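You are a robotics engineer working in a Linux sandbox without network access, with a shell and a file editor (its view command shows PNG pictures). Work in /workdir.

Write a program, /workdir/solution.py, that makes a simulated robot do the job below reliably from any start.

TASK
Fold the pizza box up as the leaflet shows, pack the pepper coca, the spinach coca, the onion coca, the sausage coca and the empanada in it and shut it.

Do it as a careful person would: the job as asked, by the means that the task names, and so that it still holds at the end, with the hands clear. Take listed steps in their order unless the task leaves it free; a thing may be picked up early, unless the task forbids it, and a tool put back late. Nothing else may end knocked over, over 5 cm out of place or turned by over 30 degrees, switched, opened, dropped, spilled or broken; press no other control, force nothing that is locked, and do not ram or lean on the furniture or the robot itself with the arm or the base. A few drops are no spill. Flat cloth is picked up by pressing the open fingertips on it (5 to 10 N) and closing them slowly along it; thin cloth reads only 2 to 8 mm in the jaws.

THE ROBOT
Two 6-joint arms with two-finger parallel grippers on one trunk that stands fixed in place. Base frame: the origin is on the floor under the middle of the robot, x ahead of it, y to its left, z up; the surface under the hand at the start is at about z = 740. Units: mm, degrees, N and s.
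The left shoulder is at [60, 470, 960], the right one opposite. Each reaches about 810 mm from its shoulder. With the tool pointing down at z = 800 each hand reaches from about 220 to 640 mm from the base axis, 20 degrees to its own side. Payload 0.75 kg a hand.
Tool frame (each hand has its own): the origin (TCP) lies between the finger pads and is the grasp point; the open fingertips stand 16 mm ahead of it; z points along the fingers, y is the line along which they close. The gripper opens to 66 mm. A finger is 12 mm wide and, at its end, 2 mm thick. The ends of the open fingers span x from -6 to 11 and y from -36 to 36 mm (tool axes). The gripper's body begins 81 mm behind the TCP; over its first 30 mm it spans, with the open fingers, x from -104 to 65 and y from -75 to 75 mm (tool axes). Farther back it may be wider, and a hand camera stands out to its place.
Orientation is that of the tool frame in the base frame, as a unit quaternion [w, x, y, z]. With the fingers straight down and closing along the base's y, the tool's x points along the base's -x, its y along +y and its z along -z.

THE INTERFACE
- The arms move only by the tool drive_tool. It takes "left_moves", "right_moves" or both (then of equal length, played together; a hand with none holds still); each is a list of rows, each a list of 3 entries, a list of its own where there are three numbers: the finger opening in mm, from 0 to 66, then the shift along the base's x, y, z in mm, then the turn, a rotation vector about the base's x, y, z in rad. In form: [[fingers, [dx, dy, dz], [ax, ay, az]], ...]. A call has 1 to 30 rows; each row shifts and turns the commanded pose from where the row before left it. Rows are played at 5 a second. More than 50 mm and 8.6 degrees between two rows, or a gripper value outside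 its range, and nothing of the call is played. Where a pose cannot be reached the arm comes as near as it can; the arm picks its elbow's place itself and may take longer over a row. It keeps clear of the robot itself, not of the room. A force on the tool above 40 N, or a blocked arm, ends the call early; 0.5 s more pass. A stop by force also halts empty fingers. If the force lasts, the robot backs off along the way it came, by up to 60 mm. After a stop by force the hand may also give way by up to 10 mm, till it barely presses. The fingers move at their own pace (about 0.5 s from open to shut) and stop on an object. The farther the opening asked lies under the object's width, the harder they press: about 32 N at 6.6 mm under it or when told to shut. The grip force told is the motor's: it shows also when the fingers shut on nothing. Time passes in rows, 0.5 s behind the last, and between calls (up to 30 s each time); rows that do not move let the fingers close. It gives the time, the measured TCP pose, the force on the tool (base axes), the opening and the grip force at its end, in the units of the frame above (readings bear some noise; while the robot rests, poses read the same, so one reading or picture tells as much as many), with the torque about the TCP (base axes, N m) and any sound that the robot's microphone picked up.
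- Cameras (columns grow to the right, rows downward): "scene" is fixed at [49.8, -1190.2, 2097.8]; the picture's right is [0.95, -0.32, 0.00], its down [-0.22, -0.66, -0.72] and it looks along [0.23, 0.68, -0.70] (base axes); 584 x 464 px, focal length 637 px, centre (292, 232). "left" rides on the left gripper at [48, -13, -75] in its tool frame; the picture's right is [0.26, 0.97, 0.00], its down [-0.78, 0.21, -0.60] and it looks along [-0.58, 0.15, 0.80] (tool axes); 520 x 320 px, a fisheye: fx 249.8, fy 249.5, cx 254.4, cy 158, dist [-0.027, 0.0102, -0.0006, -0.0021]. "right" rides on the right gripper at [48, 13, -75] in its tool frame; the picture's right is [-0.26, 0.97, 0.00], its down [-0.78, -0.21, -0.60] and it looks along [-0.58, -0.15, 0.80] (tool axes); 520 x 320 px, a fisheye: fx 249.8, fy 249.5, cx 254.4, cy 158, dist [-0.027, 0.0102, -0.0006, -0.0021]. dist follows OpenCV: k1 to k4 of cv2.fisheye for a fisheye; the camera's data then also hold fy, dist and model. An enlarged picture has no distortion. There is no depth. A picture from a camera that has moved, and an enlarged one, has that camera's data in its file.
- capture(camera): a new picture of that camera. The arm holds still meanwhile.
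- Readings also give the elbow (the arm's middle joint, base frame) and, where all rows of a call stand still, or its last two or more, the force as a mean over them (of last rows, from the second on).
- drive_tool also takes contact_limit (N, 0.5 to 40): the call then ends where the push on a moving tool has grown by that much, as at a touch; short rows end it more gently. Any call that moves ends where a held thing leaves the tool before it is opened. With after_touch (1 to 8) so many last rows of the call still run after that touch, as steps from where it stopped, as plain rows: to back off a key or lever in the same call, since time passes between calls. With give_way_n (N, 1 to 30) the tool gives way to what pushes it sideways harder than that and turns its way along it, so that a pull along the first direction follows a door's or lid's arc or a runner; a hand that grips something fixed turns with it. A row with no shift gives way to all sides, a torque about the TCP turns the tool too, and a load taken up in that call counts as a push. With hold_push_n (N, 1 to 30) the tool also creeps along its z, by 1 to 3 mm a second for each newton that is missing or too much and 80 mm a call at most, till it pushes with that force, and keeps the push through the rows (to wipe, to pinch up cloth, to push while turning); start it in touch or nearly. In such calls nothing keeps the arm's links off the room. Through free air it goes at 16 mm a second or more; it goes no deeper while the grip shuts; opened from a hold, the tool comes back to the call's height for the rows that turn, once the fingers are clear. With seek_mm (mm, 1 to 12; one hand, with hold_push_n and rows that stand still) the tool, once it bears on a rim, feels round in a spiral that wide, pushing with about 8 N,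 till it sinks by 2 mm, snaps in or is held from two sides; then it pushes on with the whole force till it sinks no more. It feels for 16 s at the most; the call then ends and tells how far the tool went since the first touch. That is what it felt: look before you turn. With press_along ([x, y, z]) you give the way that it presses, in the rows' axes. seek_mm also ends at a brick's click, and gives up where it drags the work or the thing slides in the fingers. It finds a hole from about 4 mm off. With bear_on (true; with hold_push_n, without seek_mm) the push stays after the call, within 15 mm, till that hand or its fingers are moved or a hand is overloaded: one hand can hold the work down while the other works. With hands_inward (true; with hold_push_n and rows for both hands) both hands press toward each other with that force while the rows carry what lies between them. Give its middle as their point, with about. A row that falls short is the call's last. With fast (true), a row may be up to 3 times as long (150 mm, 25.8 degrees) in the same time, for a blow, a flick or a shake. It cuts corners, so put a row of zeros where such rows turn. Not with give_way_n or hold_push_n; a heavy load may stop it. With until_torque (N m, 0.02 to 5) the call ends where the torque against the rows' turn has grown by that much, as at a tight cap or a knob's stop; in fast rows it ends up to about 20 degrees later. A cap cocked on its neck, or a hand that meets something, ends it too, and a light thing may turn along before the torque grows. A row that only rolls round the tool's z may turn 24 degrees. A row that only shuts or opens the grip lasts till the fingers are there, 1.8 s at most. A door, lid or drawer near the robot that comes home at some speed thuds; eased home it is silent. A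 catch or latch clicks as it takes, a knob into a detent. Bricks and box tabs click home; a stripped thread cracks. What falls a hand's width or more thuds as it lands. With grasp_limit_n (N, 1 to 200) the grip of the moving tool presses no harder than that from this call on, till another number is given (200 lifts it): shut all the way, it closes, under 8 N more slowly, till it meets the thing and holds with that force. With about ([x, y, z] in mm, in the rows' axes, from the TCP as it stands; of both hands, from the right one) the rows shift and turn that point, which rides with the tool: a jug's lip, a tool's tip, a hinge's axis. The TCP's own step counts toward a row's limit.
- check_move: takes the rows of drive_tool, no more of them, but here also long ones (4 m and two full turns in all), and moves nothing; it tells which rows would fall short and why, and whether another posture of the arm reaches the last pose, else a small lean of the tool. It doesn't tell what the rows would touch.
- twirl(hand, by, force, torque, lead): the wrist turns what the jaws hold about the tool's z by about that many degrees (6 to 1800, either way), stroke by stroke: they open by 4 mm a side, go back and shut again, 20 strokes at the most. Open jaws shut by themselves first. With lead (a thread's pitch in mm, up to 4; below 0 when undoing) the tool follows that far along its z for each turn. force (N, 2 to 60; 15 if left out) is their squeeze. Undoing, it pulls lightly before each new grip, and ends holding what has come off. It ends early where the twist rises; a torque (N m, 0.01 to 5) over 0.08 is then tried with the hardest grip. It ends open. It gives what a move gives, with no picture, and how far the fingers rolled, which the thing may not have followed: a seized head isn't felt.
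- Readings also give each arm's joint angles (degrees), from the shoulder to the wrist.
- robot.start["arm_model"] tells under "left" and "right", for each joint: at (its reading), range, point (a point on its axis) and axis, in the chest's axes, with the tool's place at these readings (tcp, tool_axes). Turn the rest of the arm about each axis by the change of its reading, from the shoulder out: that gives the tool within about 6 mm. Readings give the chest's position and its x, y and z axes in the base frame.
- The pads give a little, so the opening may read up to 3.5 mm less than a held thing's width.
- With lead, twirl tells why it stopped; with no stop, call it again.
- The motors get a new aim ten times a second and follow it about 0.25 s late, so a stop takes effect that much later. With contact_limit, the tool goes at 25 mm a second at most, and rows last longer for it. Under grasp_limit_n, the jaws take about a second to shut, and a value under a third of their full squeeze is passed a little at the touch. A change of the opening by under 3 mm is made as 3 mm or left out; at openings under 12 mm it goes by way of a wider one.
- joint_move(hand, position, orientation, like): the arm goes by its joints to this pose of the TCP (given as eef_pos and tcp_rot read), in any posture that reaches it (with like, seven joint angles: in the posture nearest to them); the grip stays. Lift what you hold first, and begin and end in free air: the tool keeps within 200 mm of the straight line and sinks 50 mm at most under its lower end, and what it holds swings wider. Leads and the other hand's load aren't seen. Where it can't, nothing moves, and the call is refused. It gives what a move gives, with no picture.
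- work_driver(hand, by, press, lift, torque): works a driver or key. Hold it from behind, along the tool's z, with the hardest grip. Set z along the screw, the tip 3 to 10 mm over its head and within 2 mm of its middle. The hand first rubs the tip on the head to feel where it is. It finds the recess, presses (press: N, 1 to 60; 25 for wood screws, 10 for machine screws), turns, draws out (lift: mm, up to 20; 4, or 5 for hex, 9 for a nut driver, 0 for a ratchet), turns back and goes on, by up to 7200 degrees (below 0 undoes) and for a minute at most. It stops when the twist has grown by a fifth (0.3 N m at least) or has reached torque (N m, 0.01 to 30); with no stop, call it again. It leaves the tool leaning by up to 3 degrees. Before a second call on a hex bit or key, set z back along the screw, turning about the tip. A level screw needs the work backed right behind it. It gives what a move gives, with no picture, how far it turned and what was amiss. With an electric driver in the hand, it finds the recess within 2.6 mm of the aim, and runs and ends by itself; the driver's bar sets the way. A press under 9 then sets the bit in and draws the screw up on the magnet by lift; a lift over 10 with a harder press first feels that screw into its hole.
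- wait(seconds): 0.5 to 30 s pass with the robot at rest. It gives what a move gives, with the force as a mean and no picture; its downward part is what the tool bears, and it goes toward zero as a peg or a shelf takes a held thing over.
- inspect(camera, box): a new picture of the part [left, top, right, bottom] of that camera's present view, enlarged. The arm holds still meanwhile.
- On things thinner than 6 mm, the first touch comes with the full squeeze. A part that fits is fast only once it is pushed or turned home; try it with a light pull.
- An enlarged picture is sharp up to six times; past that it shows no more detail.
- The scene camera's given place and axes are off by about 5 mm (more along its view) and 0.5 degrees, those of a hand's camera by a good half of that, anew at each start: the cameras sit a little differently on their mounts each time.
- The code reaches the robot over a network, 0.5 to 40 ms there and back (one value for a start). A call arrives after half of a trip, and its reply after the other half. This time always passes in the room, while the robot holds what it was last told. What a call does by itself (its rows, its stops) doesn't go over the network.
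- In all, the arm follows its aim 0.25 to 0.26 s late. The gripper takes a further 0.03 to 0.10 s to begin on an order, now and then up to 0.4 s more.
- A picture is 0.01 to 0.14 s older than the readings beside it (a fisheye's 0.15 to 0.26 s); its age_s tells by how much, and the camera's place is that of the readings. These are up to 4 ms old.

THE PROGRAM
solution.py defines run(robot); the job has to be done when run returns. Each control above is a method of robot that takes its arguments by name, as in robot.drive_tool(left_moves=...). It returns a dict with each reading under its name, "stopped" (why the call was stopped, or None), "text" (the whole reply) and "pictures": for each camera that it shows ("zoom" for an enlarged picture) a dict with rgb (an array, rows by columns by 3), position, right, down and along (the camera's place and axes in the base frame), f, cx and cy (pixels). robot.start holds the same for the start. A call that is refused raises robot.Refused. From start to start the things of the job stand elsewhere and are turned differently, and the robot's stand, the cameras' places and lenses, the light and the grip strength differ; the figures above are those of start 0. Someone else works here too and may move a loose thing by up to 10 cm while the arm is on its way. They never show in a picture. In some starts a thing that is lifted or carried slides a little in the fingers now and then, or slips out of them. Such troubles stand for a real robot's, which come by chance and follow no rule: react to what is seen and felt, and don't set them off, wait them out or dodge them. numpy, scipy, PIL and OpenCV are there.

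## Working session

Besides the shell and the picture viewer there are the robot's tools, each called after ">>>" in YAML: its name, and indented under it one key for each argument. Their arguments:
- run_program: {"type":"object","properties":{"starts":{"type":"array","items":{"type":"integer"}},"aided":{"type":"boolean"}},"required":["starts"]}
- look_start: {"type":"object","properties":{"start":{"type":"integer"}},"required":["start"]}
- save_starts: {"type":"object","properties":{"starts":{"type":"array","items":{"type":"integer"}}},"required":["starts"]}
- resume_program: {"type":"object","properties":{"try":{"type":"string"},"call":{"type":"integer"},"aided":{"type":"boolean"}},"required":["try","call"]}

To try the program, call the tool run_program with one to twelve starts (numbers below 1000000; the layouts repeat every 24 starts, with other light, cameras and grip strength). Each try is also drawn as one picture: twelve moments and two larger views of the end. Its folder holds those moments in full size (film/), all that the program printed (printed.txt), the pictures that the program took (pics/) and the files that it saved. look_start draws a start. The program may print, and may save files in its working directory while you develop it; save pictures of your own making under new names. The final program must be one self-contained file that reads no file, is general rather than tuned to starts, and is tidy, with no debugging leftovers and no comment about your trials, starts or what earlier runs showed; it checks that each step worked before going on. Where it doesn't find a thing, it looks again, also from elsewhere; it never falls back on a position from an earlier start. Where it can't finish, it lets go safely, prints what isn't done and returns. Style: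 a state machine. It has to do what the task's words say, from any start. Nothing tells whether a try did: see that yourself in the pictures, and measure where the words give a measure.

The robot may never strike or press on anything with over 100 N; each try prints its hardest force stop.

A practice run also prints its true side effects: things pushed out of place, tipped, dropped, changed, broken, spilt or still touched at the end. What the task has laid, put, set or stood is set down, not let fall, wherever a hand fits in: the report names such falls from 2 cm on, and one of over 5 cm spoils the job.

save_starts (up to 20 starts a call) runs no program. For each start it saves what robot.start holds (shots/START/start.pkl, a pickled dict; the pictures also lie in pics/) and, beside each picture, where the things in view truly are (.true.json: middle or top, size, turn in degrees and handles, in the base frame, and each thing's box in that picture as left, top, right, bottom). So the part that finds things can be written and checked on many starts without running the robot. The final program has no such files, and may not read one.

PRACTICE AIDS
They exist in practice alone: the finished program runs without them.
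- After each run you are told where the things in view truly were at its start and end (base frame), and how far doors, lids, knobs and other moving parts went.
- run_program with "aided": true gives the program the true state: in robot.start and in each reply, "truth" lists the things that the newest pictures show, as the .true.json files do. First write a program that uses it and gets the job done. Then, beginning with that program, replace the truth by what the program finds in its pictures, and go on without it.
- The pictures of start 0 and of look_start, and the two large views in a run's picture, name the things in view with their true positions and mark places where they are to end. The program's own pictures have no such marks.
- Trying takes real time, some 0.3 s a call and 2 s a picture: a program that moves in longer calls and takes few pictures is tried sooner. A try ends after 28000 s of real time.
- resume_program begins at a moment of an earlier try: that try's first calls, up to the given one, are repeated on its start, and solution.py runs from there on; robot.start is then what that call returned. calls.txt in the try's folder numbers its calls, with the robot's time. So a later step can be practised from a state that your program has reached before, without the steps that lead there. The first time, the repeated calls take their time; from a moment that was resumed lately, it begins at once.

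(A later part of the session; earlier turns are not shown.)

View /workdir/view/m0.png

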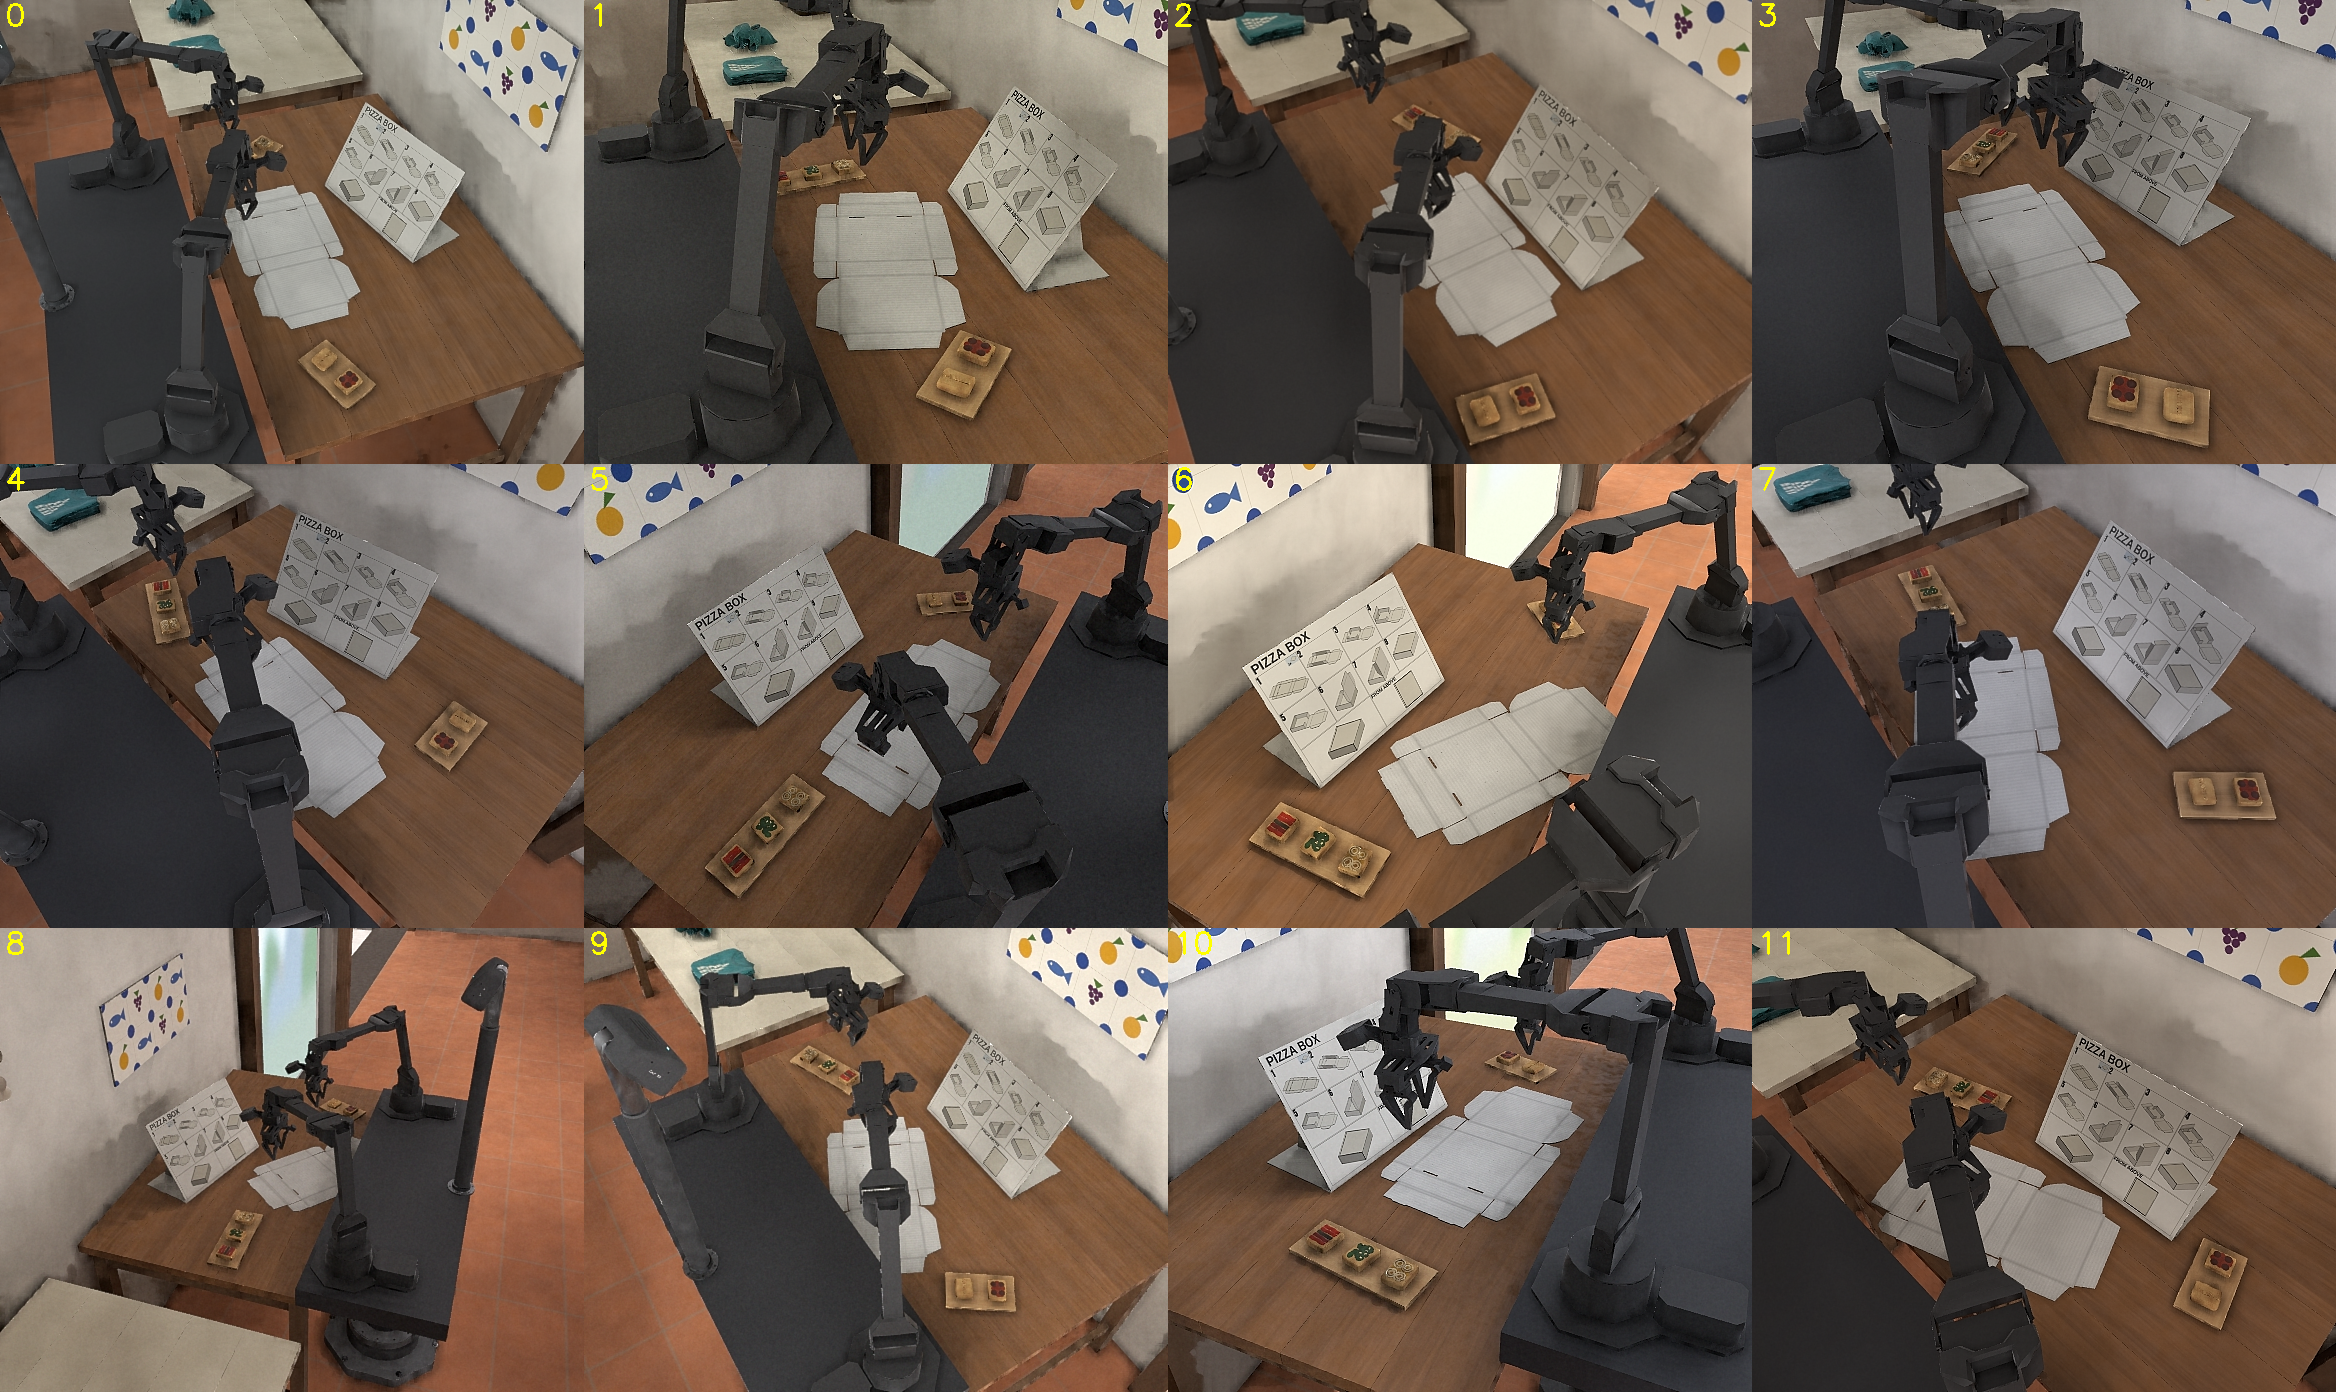

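View /workdir/view/m1.png

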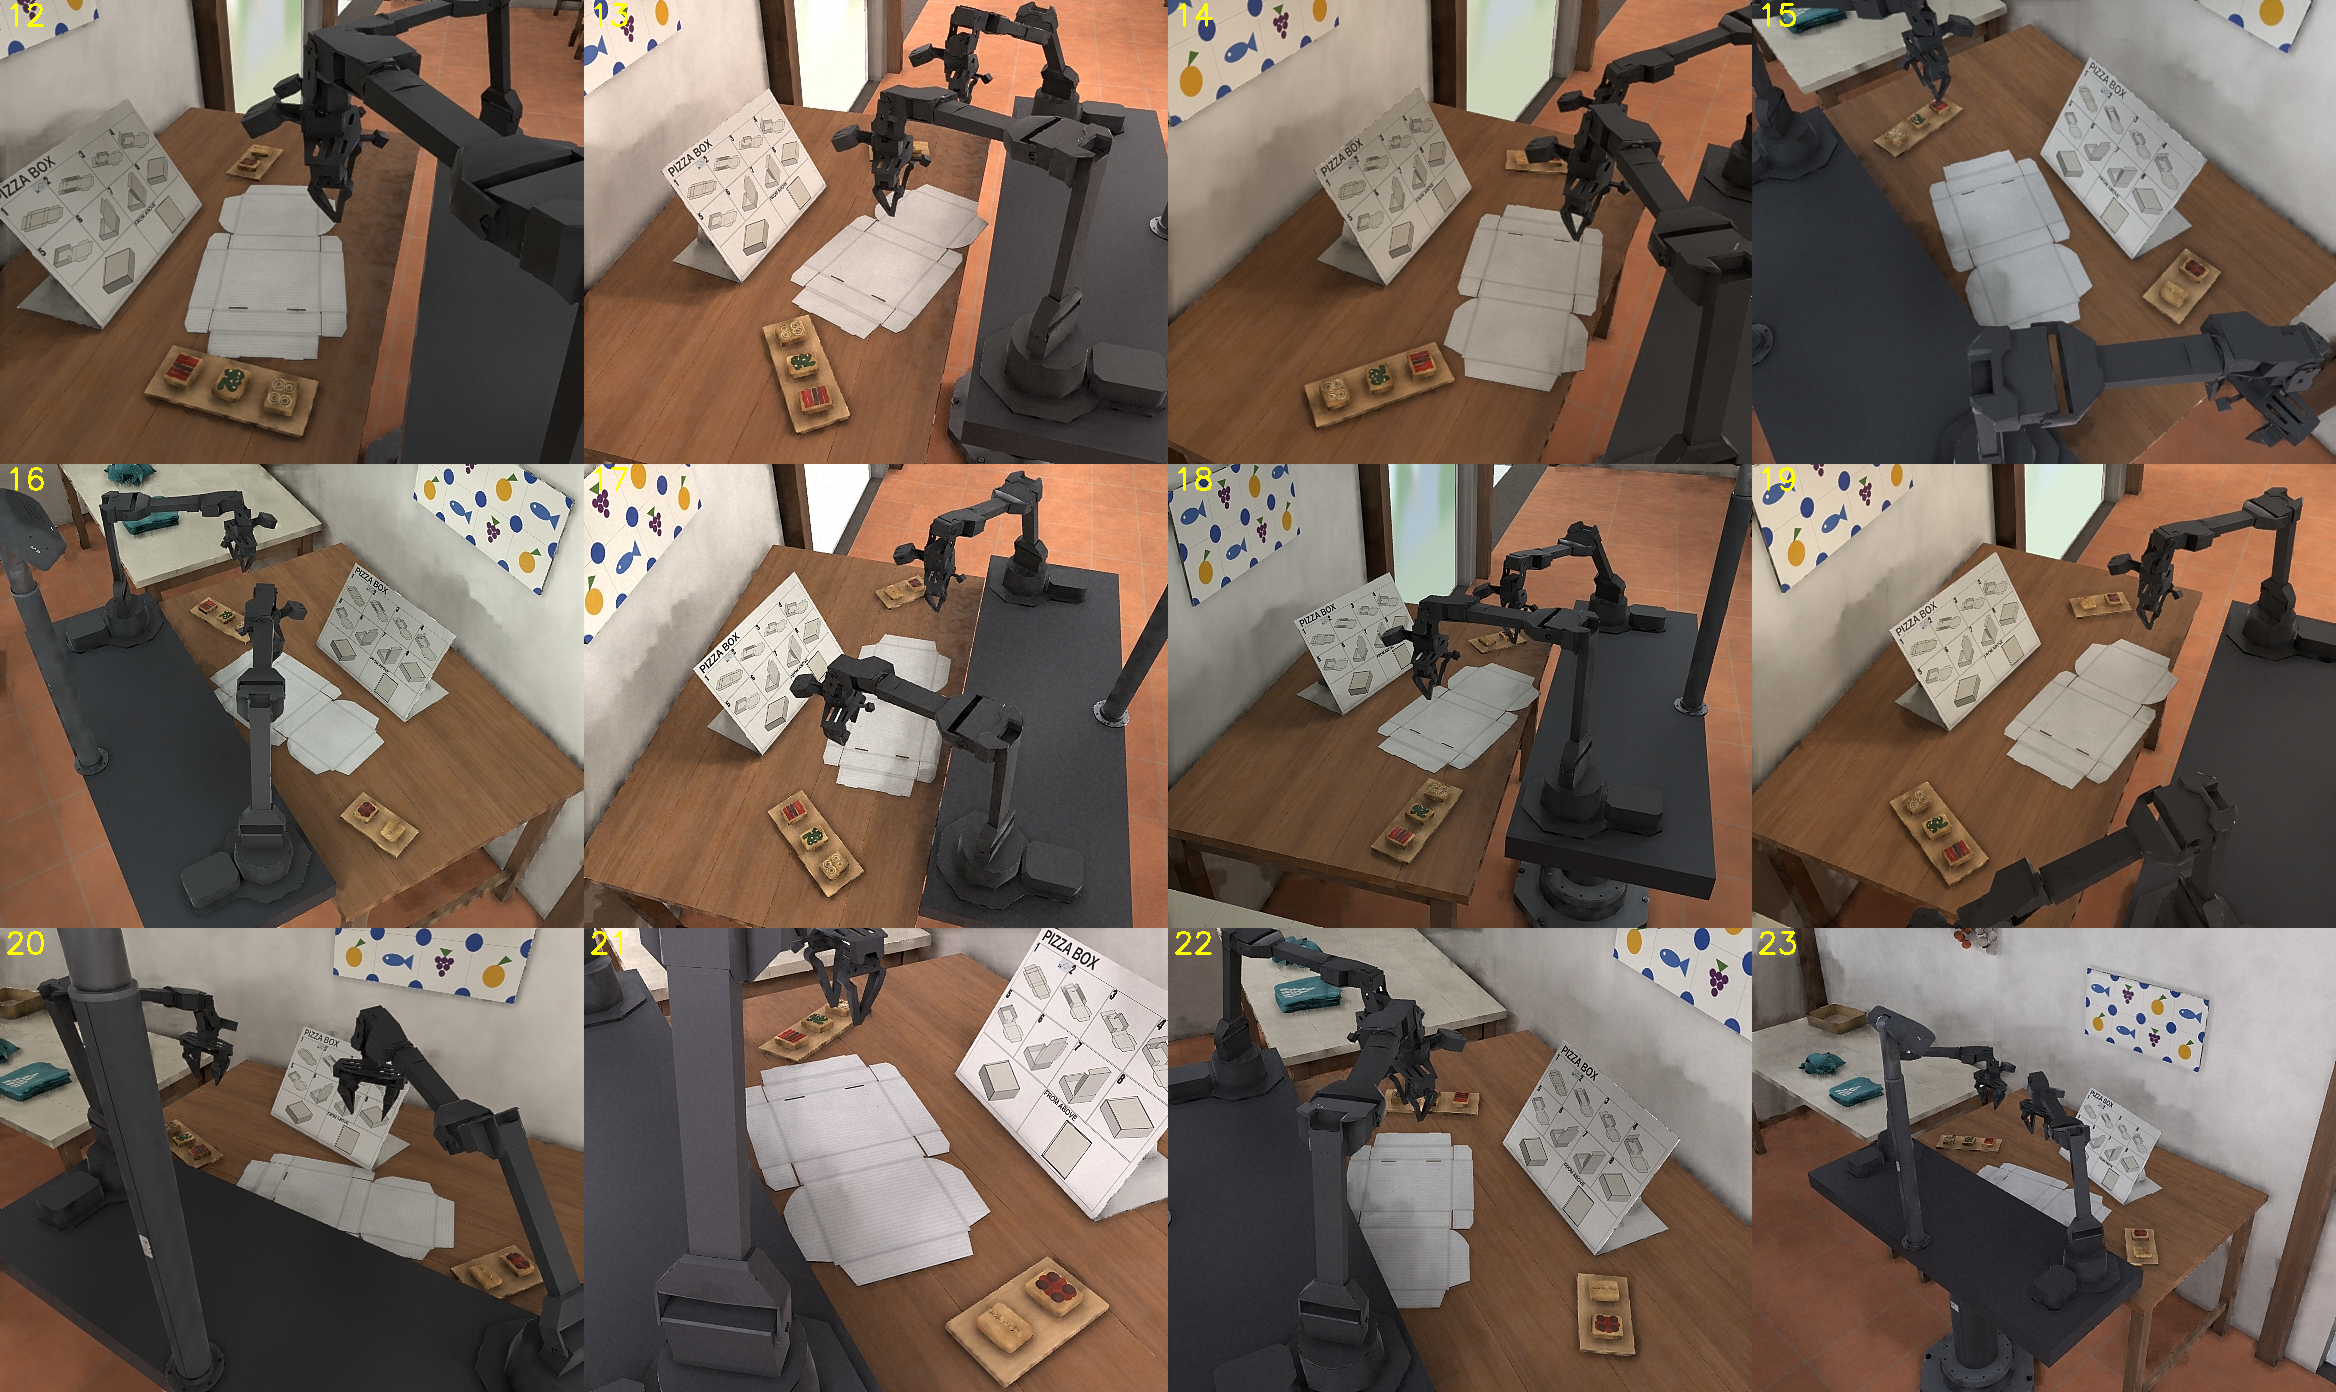

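```bash
cd /workdir; python3 -c "
import json, pickle
for i in range(24):
    T={}
    for c in ['scene','left','right']:
        for t in json.load(open(f'shots/{i}/pics/000_{c}.true.json'))['things']: T[t['name']]=t
    s=pickle.load(open(f'shots/{i}/start.pkl','rb'))
    b=T['pizza box']
    print(i,b['centre'],b['size'],b['yaw'],T['pizza box inside']['size'], s['left_eef_pos'],s['right_eef_pos'], s['chest position'], s['pictures']['scene']['position'])
    print('    ',[(n[:4],T[n]['centre'],T[n]['yaw']) for n in T if 'box' not in n], set(tuple(T[n]['size']) for n in T if 'box' not in n))
    print('    ',[n[10:] for n in T if 'box' in n])
"
```

```text
0 [442.0, 134.0, 741.0] [203.0, 183.0, 3.0] 179.0 [176.0, 146.0] [333.7, 293.2, 1050.2] [285.2, -42.1, 1046.3] [-0.1, -0.1, 960.0] [   49.8 -1190.2  2097.8]
     [('pepp', [365.0, 463.0, 760.0], -62.0), ('spin', [437.0, 509.0, 760.0], -64.0), ('onio', [509.0, 555.0, 760.0], -54.0), ('saus', [431.0, -427.0, 760.0], 23.0), ('empa', [398.0, -348.0, 760.0], 26.0)] {(56.0, 46.0, 20.0)}
     ['', 'inside', 'right lid wing', 'right front ear', 'right back ear', 'wall top', 'inner wall', 'front wall', 'lid', 'back wall', 'right side']
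1 [440.0, 31.0, 741.0] [203.0, 183.0, 3.0] 163.0 [176.0, 146.0] [423.1, 246.4, 1006.7] [337.4, -102.2, 1040.6] [0.0, 0.1, 960.1] [   15.8 -1079.4  1536.9]
     [('pepp', [278.0, 343.0, 760.0], -92.0), ('spin', [363.0, 348.0, 760.0], -93.0), ('onio', [448.0, 353.0, 760.0], -83.0), ('saus', [459.0, -380.0, 760.0], 130.0), ('empa', [394.0, -434.0, 760.0], 133.0), ('serv', [363.0, 348.0, 745.0], -87.0)] {(56.0, 46.0, 20.0), (100.0, 265.0, 10.0)}
     ['', 'inside', 'inner wall', 'right front ear', 'wall top', 'front wall', 'back wall', 'lid', 'right back ear', 'right lid wing']
2 [450.0, 30.0, 741.0] [203.0, 183.0, 3.0] 180.0 [176.0, 146.0] [352.1, 224.4, 1072.5] [339.1, -94.4, 995.5] [-0.1, 0.0, 959.9] [ -48.5 -864.2 1889.6]
     [('pepp', [576.0, 454.0, 760.0], -165.0), ('spin', [605.0, 374.0, 760.0], -166.0), ('onio', [635.0, 294.0, 760.0], -156.0), ('saus', [347.0, -463.0, 760.0], 78.0), ('empa', [264.0, -445.0, 760.0], 81.0)] {(56.0, 46.0, 20.0)}
     ['', 'inside', 'right back ear', 'right lid wing', 'back wall', 'right side', 'lid', 'right front ear', 'inner wall', 'wall top', 'front wall']
3 [367.0, -36.0, 741.0] [203.0, 183.0, 3.0] 176.0 [176.0, 146.0] [396.6, 127.3, 967.5] [363.9, -204.2, 1040.4] [-0.0, 0.1, 960.1] [   7.1 -880.4 1436.9]
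     [('pepp', [501.0, 427.0, 760.0], 127.0), ('spin', [438.0, 370.0, 760.0], 126.0), ('onio', [375.0, 312.0, 760.0], 136.0), ('saus', [334.0, -503.0, 760.0], -132.0), ('empa', [397.0, -560.0, 760.0], -129.0)] {(56.0, 46.0, 20.0)}
     ['', 'inside', 'inner wall', 'wall top', 'front wall', 'left front ear', 'right front ear', 'left side', 'back wall', 'lid', 'right side']
4 [410.0, -22.0, 741.0] [203.0, 183.0, 3.0] 173.0 [176.0, 146.0] [350.6, 226.8, 1065.2] [275.1, -86.5, 1063.1] [-0.2, -0.1, 960.0] [   2.6 -528.7 1692.5]
     [('pepp', [433.0, 502.0, 760.0], 149.0), ('spin', [395.0, 426.0, 760.0], 148.0), ('onio', [358.0, 350.0, 760.0], 158.0), ('saus', [610.0, -430.0, 760.0], -87.0), ('empa', [695.0, -427.0, 760.0], -84.0)] {(56.0, 46.0, 20.0)}
     ['', 'inside', 'right back ear', 'right side', 'inner wall', 'right front ear', 'wall top', 'back wall', 'front wall', 'right lid wing', 'lid']
5 [399.0, 76.0, 741.0] [203.0, 183.0, 3.0] 179.0 [176.0, 146.0] [343.2, 238.0, 978.0] [284.5, -49.2, 1070.2] [-0.1, 0.1, 960.0] [ 119.   627.1 1662.5]
     [('pepp', [518.0, 530.0, 760.0], 172.0), ('spin', [513.0, 445.0, 760.0], 171.0), ('onio', [508.0, 360.0, 760.0], -179.0), ('saus', [500.0, -466.0, 760.0], -51.0), ('empa', [566.0, -413.0, 760.0], -48.0)] {(56.0, 46.0, 20.0)}
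     ['', 'inside', 'wall top', 'inner wall', 'front wall', 'right front ear', 'right side', 'left front ear', 'right back ear', 'left side', 'right lid wing']
6 [412.0, 163.0, 741.0] [203.0, 183.0, 3.0] 148.0 [176.0, 146.0] [247.8, 775.6, 984.4] [345.2, -68.7, 994.7] [-0.0, -0.0, 960.1] [  88.9  842.8 1707.1]
     [('pepp', [677.0, 493.0, 760.0], 88.0), ('spin', [592.0, 489.0, 760.0], 87.0), ('onio', [507.0, 485.0, 760.0], 97.0), ('saus', [425.0, -382.0, 760.0], -134.0), ('empa', [486.0, -442.0, 760.0], -131.0)] {(56.0, 46.0, 20.0)}
     ['', 'inside', 'left lid wing', 'lid', 'lid flap', 'back wall', 'left back ear', 'right lid wing', 'right back ear', 'left side', 'right side']
7 [412.0, 125.0, 741.0] [203.0, 183.0, 3.0] 153.0 [176.0, 146.0] [448.1, 390.6, 1048.4] [287.4, -14.4, 944.9] [0.0, 0.1, 959.9] [  83.6 -552.4 1651.8]
     [('pepp', [497.0, 596.0, 760.0], 166.0), ('spin', [484.0, 512.0, 760.0], 165.0), ('onio', [470.0, 428.0, 760.0], 175.0), ('saus', [701.0, -368.0, 760.0], 54.0), ('empa', [633.0, -318.0, 760.0], 57.0)] {(56.0, 46.0, 20.0)}
     ['', 'inside', 'lid', 'back wall', 'right lid wing', 'right back ear', 'lid flap', 'left lid wing', 'left back ear', 'right side', 'left side']
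8 [334.0, -25.0, 741.0] [203.0, 183.0, 3.0] 140.0 [176.0, 146.0] [367.4, 196.8, 997.2] [328.2, -129.9, 1005.3] [0.1, -0.2, 959.9] [-211.  1766.2 2124.5]
     [('pepp', [450.0, 453.0, 760.0], 177.0), ('spin', [453.0, 368.0, 760.0], 176.0), ('onio', [456.0, 283.0, 760.0], -174.0), ('saus', [292.0, -506.0, 760.0], -113.0), ('empa', [371.0, -539.0, 760.0], -110.0)] {(56.0, 46.0, 20.0)}
     ['', 'inside', 'right front ear', 'left back ear', 'back wall', 'inner wall', 'wall top', 'left side', 'front wall', 'left lid wing', 'lid']
9 [377.0, 83.0, 741.0] [203.0, 183.0, 3.0] 153.0 [176.0, 146.0] [412.9, 322.2, 1066.6] [287.4, -25.8, 1070.0] [0.0, 0.0, 960.0] [-266.8 -901.6 2244.5]
     [('pepp', [486.0, 450.0, 760.0], 16.0), ('spin', [456.0, 530.0, 760.0], 14.0), ('onio', [427.0, 609.0, 760.0], 24.0), ('saus', [413.0, -426.0, 760.0], 55.0), ('empa', [344.0, -376.0, 760.0], 57.0)] {(56.0, 46.0, 20.0)}
     ['', 'inside', 'back wall', 'inner wall', 'lid', 'right back ear', 'wall top', 'right front ear', 'front wall', 'right lid wing', 'left back ear']
10 [420.0, 111.0, 741.0] [203.0, 183.0, 3.0] 172.0 [176.0, 146.0] [406.8, 398.5, 1032.0] [348.5, -51.7, 975.1] [0.0, 0.0, 959.9] [  -8.1 1174.1 1543.6]
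     [('pepp', [567.0, 465.0, 760.0], 76.0), ('spin', [483.0, 479.0, 760.0], 75.0), ('onio', [400.0, 492.0, 760.0], 85.0), ('saus', [512.0, -373.0, 760.0], 73.0), ('empa', [431.0, -347.0, 760.0], 75.0), ('serv', [483.0, 479.0, 745.0], 81.0)] {(56.0, 46.0, 20.0), (100.0, 265.0, 10.0)}
     ['', 'inside', 'back wall', 'lid', 'right lid wing', 'right back ear', 'lid flap', 'left lid wing', 'left back ear', 'right side']
11 [391.0, 106.0, 741.0] [203.0, 183.0, 3.0] -160.0 [176.0, 146.0] [394.5, 294.7, 1031.1] [281.9, -59.5, 1048.6] [-0.0, 0.1, 960.0] [  64.2 -475.3 1718.2]
     [('pepp', [642.0, 301.0, 760.0], 11.0), ('spin', [618.0, 383.0, 760.0], 10.0), ('onio', [594.0, 464.0, 760.0], 20.0), ('saus', [658.0, -415.0, 760.0], 103.0), ('empa', [575.0, -434.0, 760.0], 106.0)] {(56.0, 46.0, 20.0)}
     ['', 'inside', 'inner wall', 'wall top', 'left front ear', 'front wall', 'right back ear', 'right lid wing', 'right side', 'left side', 'back wall']
12 [473.0, 5.0, 742.0] [203.0, 183.0, 3.0] -166.0 [176.0, 146.0] [319.8, 150.1, 1063.0] [388.3, -151.5, 975.4] [0.1, 0.0, 960.1] [ 218.3  680.6 1430.3]
     [('pepp', [532.0, 271.0, 760.0], 85.0), ('spin', [447.0, 270.0, 760.0], 84.0), ('onio', [362.0, 270.0, 760.0], 94.0), ('saus', [672.0, -395.0, 760.0], 176.0), ('empa', [666.0, -480.0, 760.0], 179.0)] {(56.0, 46.0, 20.0)}
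     ['', 'inside', 'right back ear', 'right lid wing', 'back wall', 'right side', 'lid', 'right front ear', 'lid flap', 'left back ear', 'inner wall']
13 [423.0, 181.0, 741.0] [203.0, 183.0, 3.0] 160.0 [176.0, 146.0] [365.1, 285.8, 1020.1] [288.6, -10.6, 1064.5] [0.0, 0.1, 960.0] [ 181.2 1165.9 1659.3]
     [('pepp', [443.0, 573.0, 760.0], -149.0), ('spin', [492.0, 504.0, 760.0], -151.0), ('onio', [542.0, 434.0, 760.0], -141.0), ('empa', [447.0, -342.0, 760.0], 109.0)] {(56.0, 46.0, 20.0)}
     ['', 'inside', 'right front ear', 'right side', 'front wall', 'wall top', 'inner wall', 'right lid wing', 'lid', 'right back ear', 'back wall', 'lid flap']
14 [464.0, -64.0, 741.0] [203.0, 183.0, 3.0] 12.0 [176.0, 146.0] [320.5, 148.8, 1053.0] [368.1, -194.6, 973.9] [-0.0, -0.0, 959.7] [ 138.7 1005.2 1726.5]
     [('pepp', [549.0, 326.0, 760.0], -46.0), ('spin', [605.0, 390.0, 760.0], -47.0), ('onio', [660.0, 454.0, 760.0], -37.0), ('saus', [555.0, -469.0, 760.0], -70.0), ('empa', [635.0, -441.0, 760.0], -67.0)] {(56.0, 46.0, 20.0)}
     ['', 'inside', 'left front ear', 'left side', 'front wall', 'wall top', 'inner wall', 'left lid wing', 'left back ear', 'lid', 'right front ear']
15 [403.0, 53.0, 741.0] [203.0, 183.0, 3.0] 164.0 [176.0, 146.0] [363.3, 206.3, 1056.4] [368.9, -658.4, 1015.2] [0.1, 0.0, 960.1] [  34.3 -652.5 1751.5]
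     [('pepp', [480.0, 478.0, 760.0], 98.0), ('spin', [397.0, 458.0, 760.0], 97.0), ('onio', [314.0, 439.0, 760.0], 107.0), ('saus', [666.0, -384.0, 760.0], 101.0), ('empa', [582.0, -399.0, 760.0], 104.0), ('serv', [397.0, 458.0, 745.0], 103.0)] {(56.0, 46.0, 20.0), (100.0, 265.0, 10.0)}
     ['', 'inside', 'right front ear', 'wall top', 'front wall', 'inner wall', 'right side', 'left front ear', 'left side', 'right back ear']
16 [369.0, 55.0, 741.0] [203.0, 183.0, 3.0] -162.0 [176.0, 146.0] [393.5, 313.1, 1062.0] [284.3, -47.2, 1037.7] [0.0, -0.0, 960.0] [ -233.5 -1122.6  2188.7]
     [('pepp', [348.0, 520.0, 760.0], -163.0), ('spin', [381.0, 441.0, 760.0], -164.0), ('onio', [413.0, 363.0, 760.0], -154.0), ('saus', [372.0, -440.0, 760.0], -160.0), ('empa', [400.0, -520.0, 760.0], -157.0), ('serv', [381.0, 441.0, 745.0], -158.0)] {(56.0, 46.0, 20.0), (100.0, 265.0, 10.0)}
     ['', 'inside', 'right back ear', 'right side', 'back wall', 'right lid wing', 'inner wall', 'left front ear', 'wall top', 'right front ear']
17 [361.0, 121.0, 741.0] [203.0, 183.0, 3.0] -178.0 [176.0, 146.0] [411.7, 317.1, 985.4] [281.6, -63.3, 1072.0] [0.1, 0.1, 959.8] [ 169.6  971.8 1958.8]
     [('pepp', [520.0, 434.0, 760.0], 47.0), ('spin', [454.0, 487.0, 760.0], 46.0), ('onio', [387.0, 539.0, 760.0], 56.0), ('saus', [410.0, -476.0, 760.0], -46.0), ('empa', [472.0, -417.0, 760.0], -43.0), ('serv', [454.0, 487.0, 745.0], 52.0)] {(56.0, 46.0, 20.0), (100.0, 265.0, 10.0)}
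     ['', 'inside', 'inner wall', 'wall top', 'front wall', 'left front ear', 'right front ear', 'left side', 'right lid wing', 'right back ear']
18 [440.0, 131.0, 741.0] [203.0, 183.0, 3.0] 161.0 [176.0, 146.0] [407.2, 369.3, 1022.3] [288.0, 8.8, 996.3] [0.1, 0.1, 960.1] [  23.5 1546.6 1810.4]
     [('pepp', [416.0, 599.0, 760.0], 163.0), ('spin', [398.0, 516.0, 760.0], 162.0), ('onio', [380.0, 433.0, 760.0], 172.0), ('saus', [382.0, -407.0, 760.0], -47.0), ('empa', [444.0, -349.0, 760.0], -44.0), ('serv', [398.0, 516.0, 745.0], 168.0)] {(56.0, 46.0, 20.0), (100.0, 265.0, 10.0)}
     ['', 'inside', 'right back ear', 'right lid wing', 'back wall', 'lid', 'right front ear', 'right side', 'inner wall', 'wall top']
19 [446.0, -45.0, 741.0] [203.0, 183.0, 3.0] 168.0 [176.0, 146.0] [327.0, 713.0, 961.8] [321.7, -145.0, 1057.1] [-0.0, -0.1, 960.0] [ 105.7 1042.5 1947.7]
     [('pepp', [555.0, 434.0, 760.0], -125.0), ('spin', [628.0, 392.0, 760.0], -126.0), ('onio', [702.0, 349.0, 760.0], -116.0), ('saus', [531.0, -569.0, 760.0], -54.0), ('empa', [600.0, -520.0, 760.0], -52.0)] {(56.0, 46.0, 20.0)}
     ['', 'inside', 'right back ear', 'back wall', 'right lid wing', 'right side', 'lid', 'left back ear', 'lid flap', 'right front ear', 'left lid wing']
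20 [333.0, 103.0, 742.0] [203.0, 183.0, 3.0] -165.0 [176.0, 146.0] [368.2, 445.5, 975.7] [351.6, -24.7, 1025.1] [-0.0, 0.1, 959.9] [-427.4 -315.8 1502.3]
     [('pepp', [308.0, 457.0, 760.0], -21.0), ('spin', [332.0, 538.0, 760.0], -23.0), ('onio', [356.0, 620.0, 760.0], -13.0), ('saus', [358.0, -393.0, 760.0], 54.0), ('empa', [289.0, -343.0, 760.0], 57.0), ('serv', [332.0, 538.0, 745.0], -16.0)] {(56.0, 46.0, 20.0), (100.0, 265.0, 10.0)}
     ['', 'inside', 'back wall', 'lid', 'inner wall', 'right back ear', 'left front ear', 'left back ear', 'wall top', 'right lid wing']
21 [376.0, 18.0, 741.0] [203.0, 183.0, 3.0] 171.0 [176.0, 146.0] [314.6, 161.3, 1060.7] [327.8, -128.9, 1027.2] [-0.1, 0.1, 960.0] [  21.6 -802.6 1370.9]
     [('pepp', [400.0, 286.0, 760.0], -65.0), ('spin', [473.0, 328.0, 760.0], -66.0), ('onio', [547.0, 371.0, 760.0], -56.0), ('saus', [445.0, -457.0, 760.0], 99.0), ('empa', [361.0, -470.0, 760.0], 102.0)] {(56.0, 46.0, 20.0)}
     ['', 'inside', 'back wall', 'lid', 'right back ear', 'right lid wing', 'right front ear', 'left back ear', 'left lid wing', 'front wall', 'wall top']
22 [345.0, -8.0, 741.0] [203.0, 183.0, 3.0] 156.0 [176.0, 146.0] [329.5, 127.5, 993.8] [329.2, -125.3, 1044.1] [0.1, 0.1, 960.0] [  -11.7 -1078.3  1750.2]
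     [('pepp', [596.0, 241.0, 760.0], 56.0), ('spin', [522.0, 283.0, 760.0], 55.0), ('onio', [448.0, 324.0, 760.0], 65.0), ('saus', [531.0, -549.0, 760.0], -31.0), ('empa', [575.0, -476.0, 760.0], -28.0)] {(56.0, 46.0, 20.0)}
     ['', 'inside', 'right front ear', 'front wall', 'wall top', 'inner wall', 'right side', 'back wall', 'left back ear', 'left front ear', 'lid']
23 [289.0, 52.0, 741.0] [203.0, 183.0, 3.0] -168.0 [176.0, 146.0] [342.6, 239.1, 1034.2] [279.0, -71.4, 1055.3] [0.1, -0.0, 960.0] [-1066.9 -1346.5  2148.8]
     [('pepp', [443.0, 367.0, 760.0], 31.0), ('spin', [394.0, 436.0, 760.0], 29.0), ('onio', [345.0, 505.0, 760.0], 39.0), ('saus', [385.0, -448.0, 760.0], 131.0), ('empa', [320.0, -503.0, 760.0], 134.0)] {(56.0, 46.0, 20.0)}
     ['', 'inside', 'left front ear', 'inner wall', 'wall top', 'front wall', 'back wall', 'right back ear', 'lid', 'left side', 'right lid wing']
```

```bash
cd /workdir; cat > solution.py <<'EOF'
import numpy as np, json
def run(robot):
    for t in robot.start['truth']['things'] if isinstance(robot.start['truth'],dict) else robot.start['truth']:
        print(t)
    r=robot.inspect(camera='scene', box=[360,80,540,290])
    r=robot.inspect(camera='scene', box=[365,90,450,170])
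    r=robot.inspect(camera='scene', box=[420,115,530,210])
    r=robot.inspect(camera='scene', box=[365,150,470,240])
    r=robot.inspect(camera='scene', box=[220,180,400,360])
    print(r['text'])
    print({k:v for k,v in r['pictures']['zoom'].items() if k!='rgb'}, r['pictures']['zoom']['rgb'].shape)
EOF
```

```text
(no output)
```

>>> run_program:
  starts: [1]
  aided: true

```text
start 1: the program ran to its end; ended at 0 s after 5 calls; force stops 0; side effects: none; picture: runs/003_start1/film.png
truly, at the start (base frame, mm): pizza box middle [440.0, 31.0, 741.0], turned 163.0 degrees; pepper coca middle [278.0, 343.0, 760.0], turned -92.0 degrees; pizza box inside top [440.0, 29.0, 743.0], turned 163.0 degrees; spinach coca middle [363.0, 348.0, 760.0], turned -93.0 degrees; onion coca middle [448.0, 353.0, 760.0], turned -83.0 degrees; sausage coca middle [459.0, -380.0, 760.0], turned 130.0 degrees; empanada middle [394.0, -434.0, 760.0], turned 133.0 degrees; pizza box inner wall middle [492.0, 198.0, 741.0], turned to -0.0 degrees (shut 90.0, open 0.0); pizza box right front ear middle [354.0, 181.0, 741.0], turned to -0.0 degrees (shut 90.0, open 0.0); pizza box wall top middle [484.0, 171.0, 741.0], turned to -0.0 degrees (shut 90.0, open 0.0); pizza box front wall middle [475.0, 143.0, 741.0], turned to -0.0 degrees (shut 90.0, open 0.0); serving board middle [363.0, 348.0, 745.0], turned -87.0 degrees; pizza box back wall middle [405.0, -81.0, 741.0], turned to -0.0 degrees (shut 90.0, open 0.0); pizza box lid middle [372.0, -188.0, 741.0], turned to 0.0 degrees (shut 90.0, open 0.0); pizza box right back ear middle [284.0, -43.0, 741.0], turned to 0.0 degrees (shut 90.0, open 0.0); pizza box right lid wing middle [259.0, -156.0,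 741.0], turned to 0.0 degrees (shut 90.0, open 0.0)
truly, at the end (base frame, mm): pizza box middle [440.0, 31.0, 741.0], turned 163.0 degrees; pepper coca middle [278.0, 343.0, 760.0], turned -92.0 degrees; pizza box inside top [440.0, 29.0, 743.0], turned 163.0 degrees; spinach coca middle [363.0, 348.0, 760.0], turned -93.0 degrees; onion coca middle [448.0, 353.0, 760.0], turned -83.0 degrees; sausage coca middle [459.0, -380.0, 760.0], turned 130.0 degrees; empanada middle [394.0, -434.0, 760.0], turned 133.0 degrees; pizza box inner wall middle [492.0, 198.0, 741.0], turned to -0.0 degrees (shut 90.0, open 0.0); pizza box right front ear middle [354.0, 181.0, 741.0], turned to -0.0 degrees (shut 90.0, open 0.0); pizza box wall top middle [484.0, 171.0, 741.0], turned to -0.0 degrees (shut 90.0, open 0.0); pizza box front wall middle [475.0, 143.0, 741.0], turned to -0.0 degrees (shut 90.0, open 0.0); serving board middle [363.0, 348.0, 745.0], turned -87.0 degrees; pizza box back wall middle [405.0, -81.0, 741.0], turned to -0.0 degrees (shut 90.0, open 0.0); pizza box lid middle [372.0, -188.0, 741.0], turned to 0.0 degrees (shut 90.0, open 0.0); pizza box right back ear middle [284.0, -43.0, 741.0], turned to 0.0 degrees (shut 90.0, open 0.0); pizza box right lid wing middle [259.0, -156.0, 741.0], turned to 0.0 degrees (shut 90.0, open 0.0)
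truly, parts that move: pizza box inner wall turns from 90 (shut) to 0 (open) degrees: -0 at the start, -0 to -0 on the way, -0 at the end; pizza box right front ear turns from 90 (shut) to 0 (open) degrees: -0 at the start, -0 to -0 on the way, -0 at the end; pizza box wall top turns from 90 (shut) to 0 (open) degrees: -0 at the start, -0 to -0 on the way, -0 at the end; pizza box front wall turns from 90 (shut) to 0 (open) degrees: -0 at the start, -0 to -0 on the way, -0 at the end; pizza box back wall turns from 90 (shut) to 0 (open) degrees: -0 at the start, -0 to -0 on the way, -0 at the end; pizza box lid turns from 90 (shut) to 0 (open) degrees: 0 at the start, 0 to 0 on the way, 0 at the end; pizza box right back ear turns from 90 (shut) to 0 (open) degrees: 0 at the start, 0 to 0 on the way, 0 at the end; pizza box right lid wing turns from 90 (shut) to 0 (open) degrees: 0 at the start, 0 to 0 on the way, 0 at the end
: 0, 'foot_top_z': [750.0, 770.0]}
{'name': 'onion coca', 'centre': [448.0, 353.0, 760.0], 'size': [56.0, 46.0, 20.0], 'yaw': -83.0, 'tilt': 0, 'foot_top_z': [750.0, 770.0]}
{'name': 'sausage coca', 'centre': [459.0, -380.0, 760.0], 'size': [56.0, 46.0, 20.0], 'yaw': 130.0, 'tilt': 0, 'foot_top_z': [750.0, 770.0]}
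{'name': 'empanada', 'centre': [394.0, -434.0, 760.0], 'size': [56.0, 46.0, 20.0], 'yaw': 133.0, 'tilt': 0, 'foot_top_z': [750.0, 770.0]}
{'name': 'pizza box inner wall', 'centre': [492.0, 198.0, 741.0], 'handles': [[497.0, 214.0, 741.0]], 'moves': 'turns', 'axis': [0.95, -0.3, 0.0], 'pivot': [485.0, 174.0, 741.0], 'now': -0.0, 'shut_open': [90.0, 0.0]}
{'name': 'pizza box right front ear', 'centre': [354.0, 181.0, 741.0], 'handles': [[365.0, 201.0, 741.0]], 'moves': 'turns', 'axis': [0.95, -0.3, 0.0], 'pivot': [344.0, 153.0, 741.0], 'now': -0.0, 'shut_open': [90.0, 0.0]}
{'name': 'pizza box wall top', 'centre': [484.0, 171.0, 741.0], 'moves': 'turns', 'axis': [0.95, -0.3, 0.0], 'pivot': [483.0, 167.0, 741.0], 'now': -0.0, 'shut_open': [90.0, 0.0]}
{'name': 'pizza box front wall', 'centre': [475.0, 143.0, 741.0], 'moves': 'turns', 'axis': [0.95, -0.3, 0.0], 'pivot': [467.0, 118.0, 741.0], 'now': -0.0, 'shut_open': [90.0, 0.0]}
{'name': 'serving board', 'centre': [363.0, 348.0, 745.0], 'size': [100.0, 265.0, 10.0], 'yaw': -87.0, 'tilt': 0, 'foot_top_z': [740.0, 750.0]}
{'name': 'pizza box back wall', 'centre': [405.0, -81.0, 741.0], 'moves': 'turns', 'axis': [-0.95, 0.3, 0.0], 'pivot': [413.0, -56.0, 741.0], 'now': -0.0, 'shut_open': [90.0, 0.0]}
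{'name': 'pizza box lid', 'centre': [372.0, -188.0, 741.0], 'moves': 'turns', 'axis': [-0.95, 0.3, 0.0], 'pivot': [398.0, -105.0, 741.0], 'now': 0.0, 'shut_open': [90.0, 0.0]}
{'name': 'pizza box right back ear', 'centre': [284.0, -43.0, 741.0], 'handles': [[282.0, -65.0, 741.0]], 'moves': 'turns', 'axis': [-0.95, 0.3, 0.0], 'pivot': [292.0, -15.0, 741.0], 'now': 0.0, 'shut_open': [90.0, 0.0]}
{'name': 'pizza box right lid wing', 'centre': [259.0, -156.0, 741.0], 'handles': [[241.0, -163.0, 741.0]], 'moves': 'turns', 'axis': [0.3, 0.95, 0.0], 'pivot': [279.0, -159.0, 741.0], 'now': 0.0, 'shut_open': [90.0, 0.0]}
2.58 times; it has an f, cx and cy of its own
{'position': array([   15.8, -1079.4,  1536.9]), 'right': array([ 0.9371, -0.349 ,  0.    ]), 'down': array([-0.193 , -0.5181, -0.8333]), 'along': array([ 0.2909,  0.7809, -0.5528]), 'f': 1643.1, 'cx': 245.6, 'cy': 134.0, 'age_s': 0.103} (464, 584, 3)
```

```bash
cd /workdir; ls -R runs/003_start1; cat runs/003_start1/calls.txt; tail -5 runs/003_start1/printed.txt
```

```text
runs/003_start1:
calls.txt
film
film.png
pics
printed.txt
solution.py

runs/003_start1/film:
00_0s.png
01_0s.png
02_0s.png
03_0s.png
04_0s.png
05_0s.png
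06_0s.png
07_0s.png
08_0s.png
09_0s.png
10_0s.png
11_0s.png

runs/003_start1/pics:
000_left.json
000_left.png
000_right.json
000_right.png
000_scene.json
000_scene.png
001_zoom.json
001_zoom.png
002_zoom.json
002_zoom.png
003_zoom.json
003_zoom.png
004_zoom.json
004_zoom.png
005_zoom.json
005_zoom.png
1 0.0 s inspect
2 0.1 s inspect
3 0.1 s inspect
4 0.1 s inspect
5 0.1 s inspect
{'name': 'pizza box lid', 'centre': [372.0, -188.0, 741.0], 'moves': 'turns', 'axis': [-0.95, 0.3, 0.0], 'pivot': [398.0, -105.0, 741.0], 'now': 0.0, 'shut_open': [90.0, 0.0]}
{'name': 'pizza box right back ear', 'centre': [284.0, -43.0, 741.0], 'handles': [[282.0, -65.0, 741.0]], 'moves': 'turns', 'axis': [-0.95, 0.3, 0.0], 'pivot': [292.0, -15.0, 741.0], 'now': 0.0, 'shut_open': [90.0, 0.0]}
{'name': 'pizza box right lid wing', 'centre': [259.0, -156.0, 741.0], 'handles': [[241.0, -163.0, 741.0]], 'moves': 'turns', 'axis': [0.3, 0.95, 0.0], 'pivot': [279.0, -159.0, 741.0], 'now': 0.0, 'shut_open': [90.0, 0.0]}
2.58 times; it has an f, cx and cy of its own
{'position': array([   15.8, -1079.4,  1536.9]), 'right': array([ 0.9371, -0.349 ,  0.    ]), 'down': array([-0.193 , -0.5181, -0.8333]), 'along': array([ 0.2909,  0.7809, -0.5528]), 'f': 1643.1, 'cx': 245.6, 'cy': 134.0, 'age_s': 0.103} (464, 584, 3)
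```

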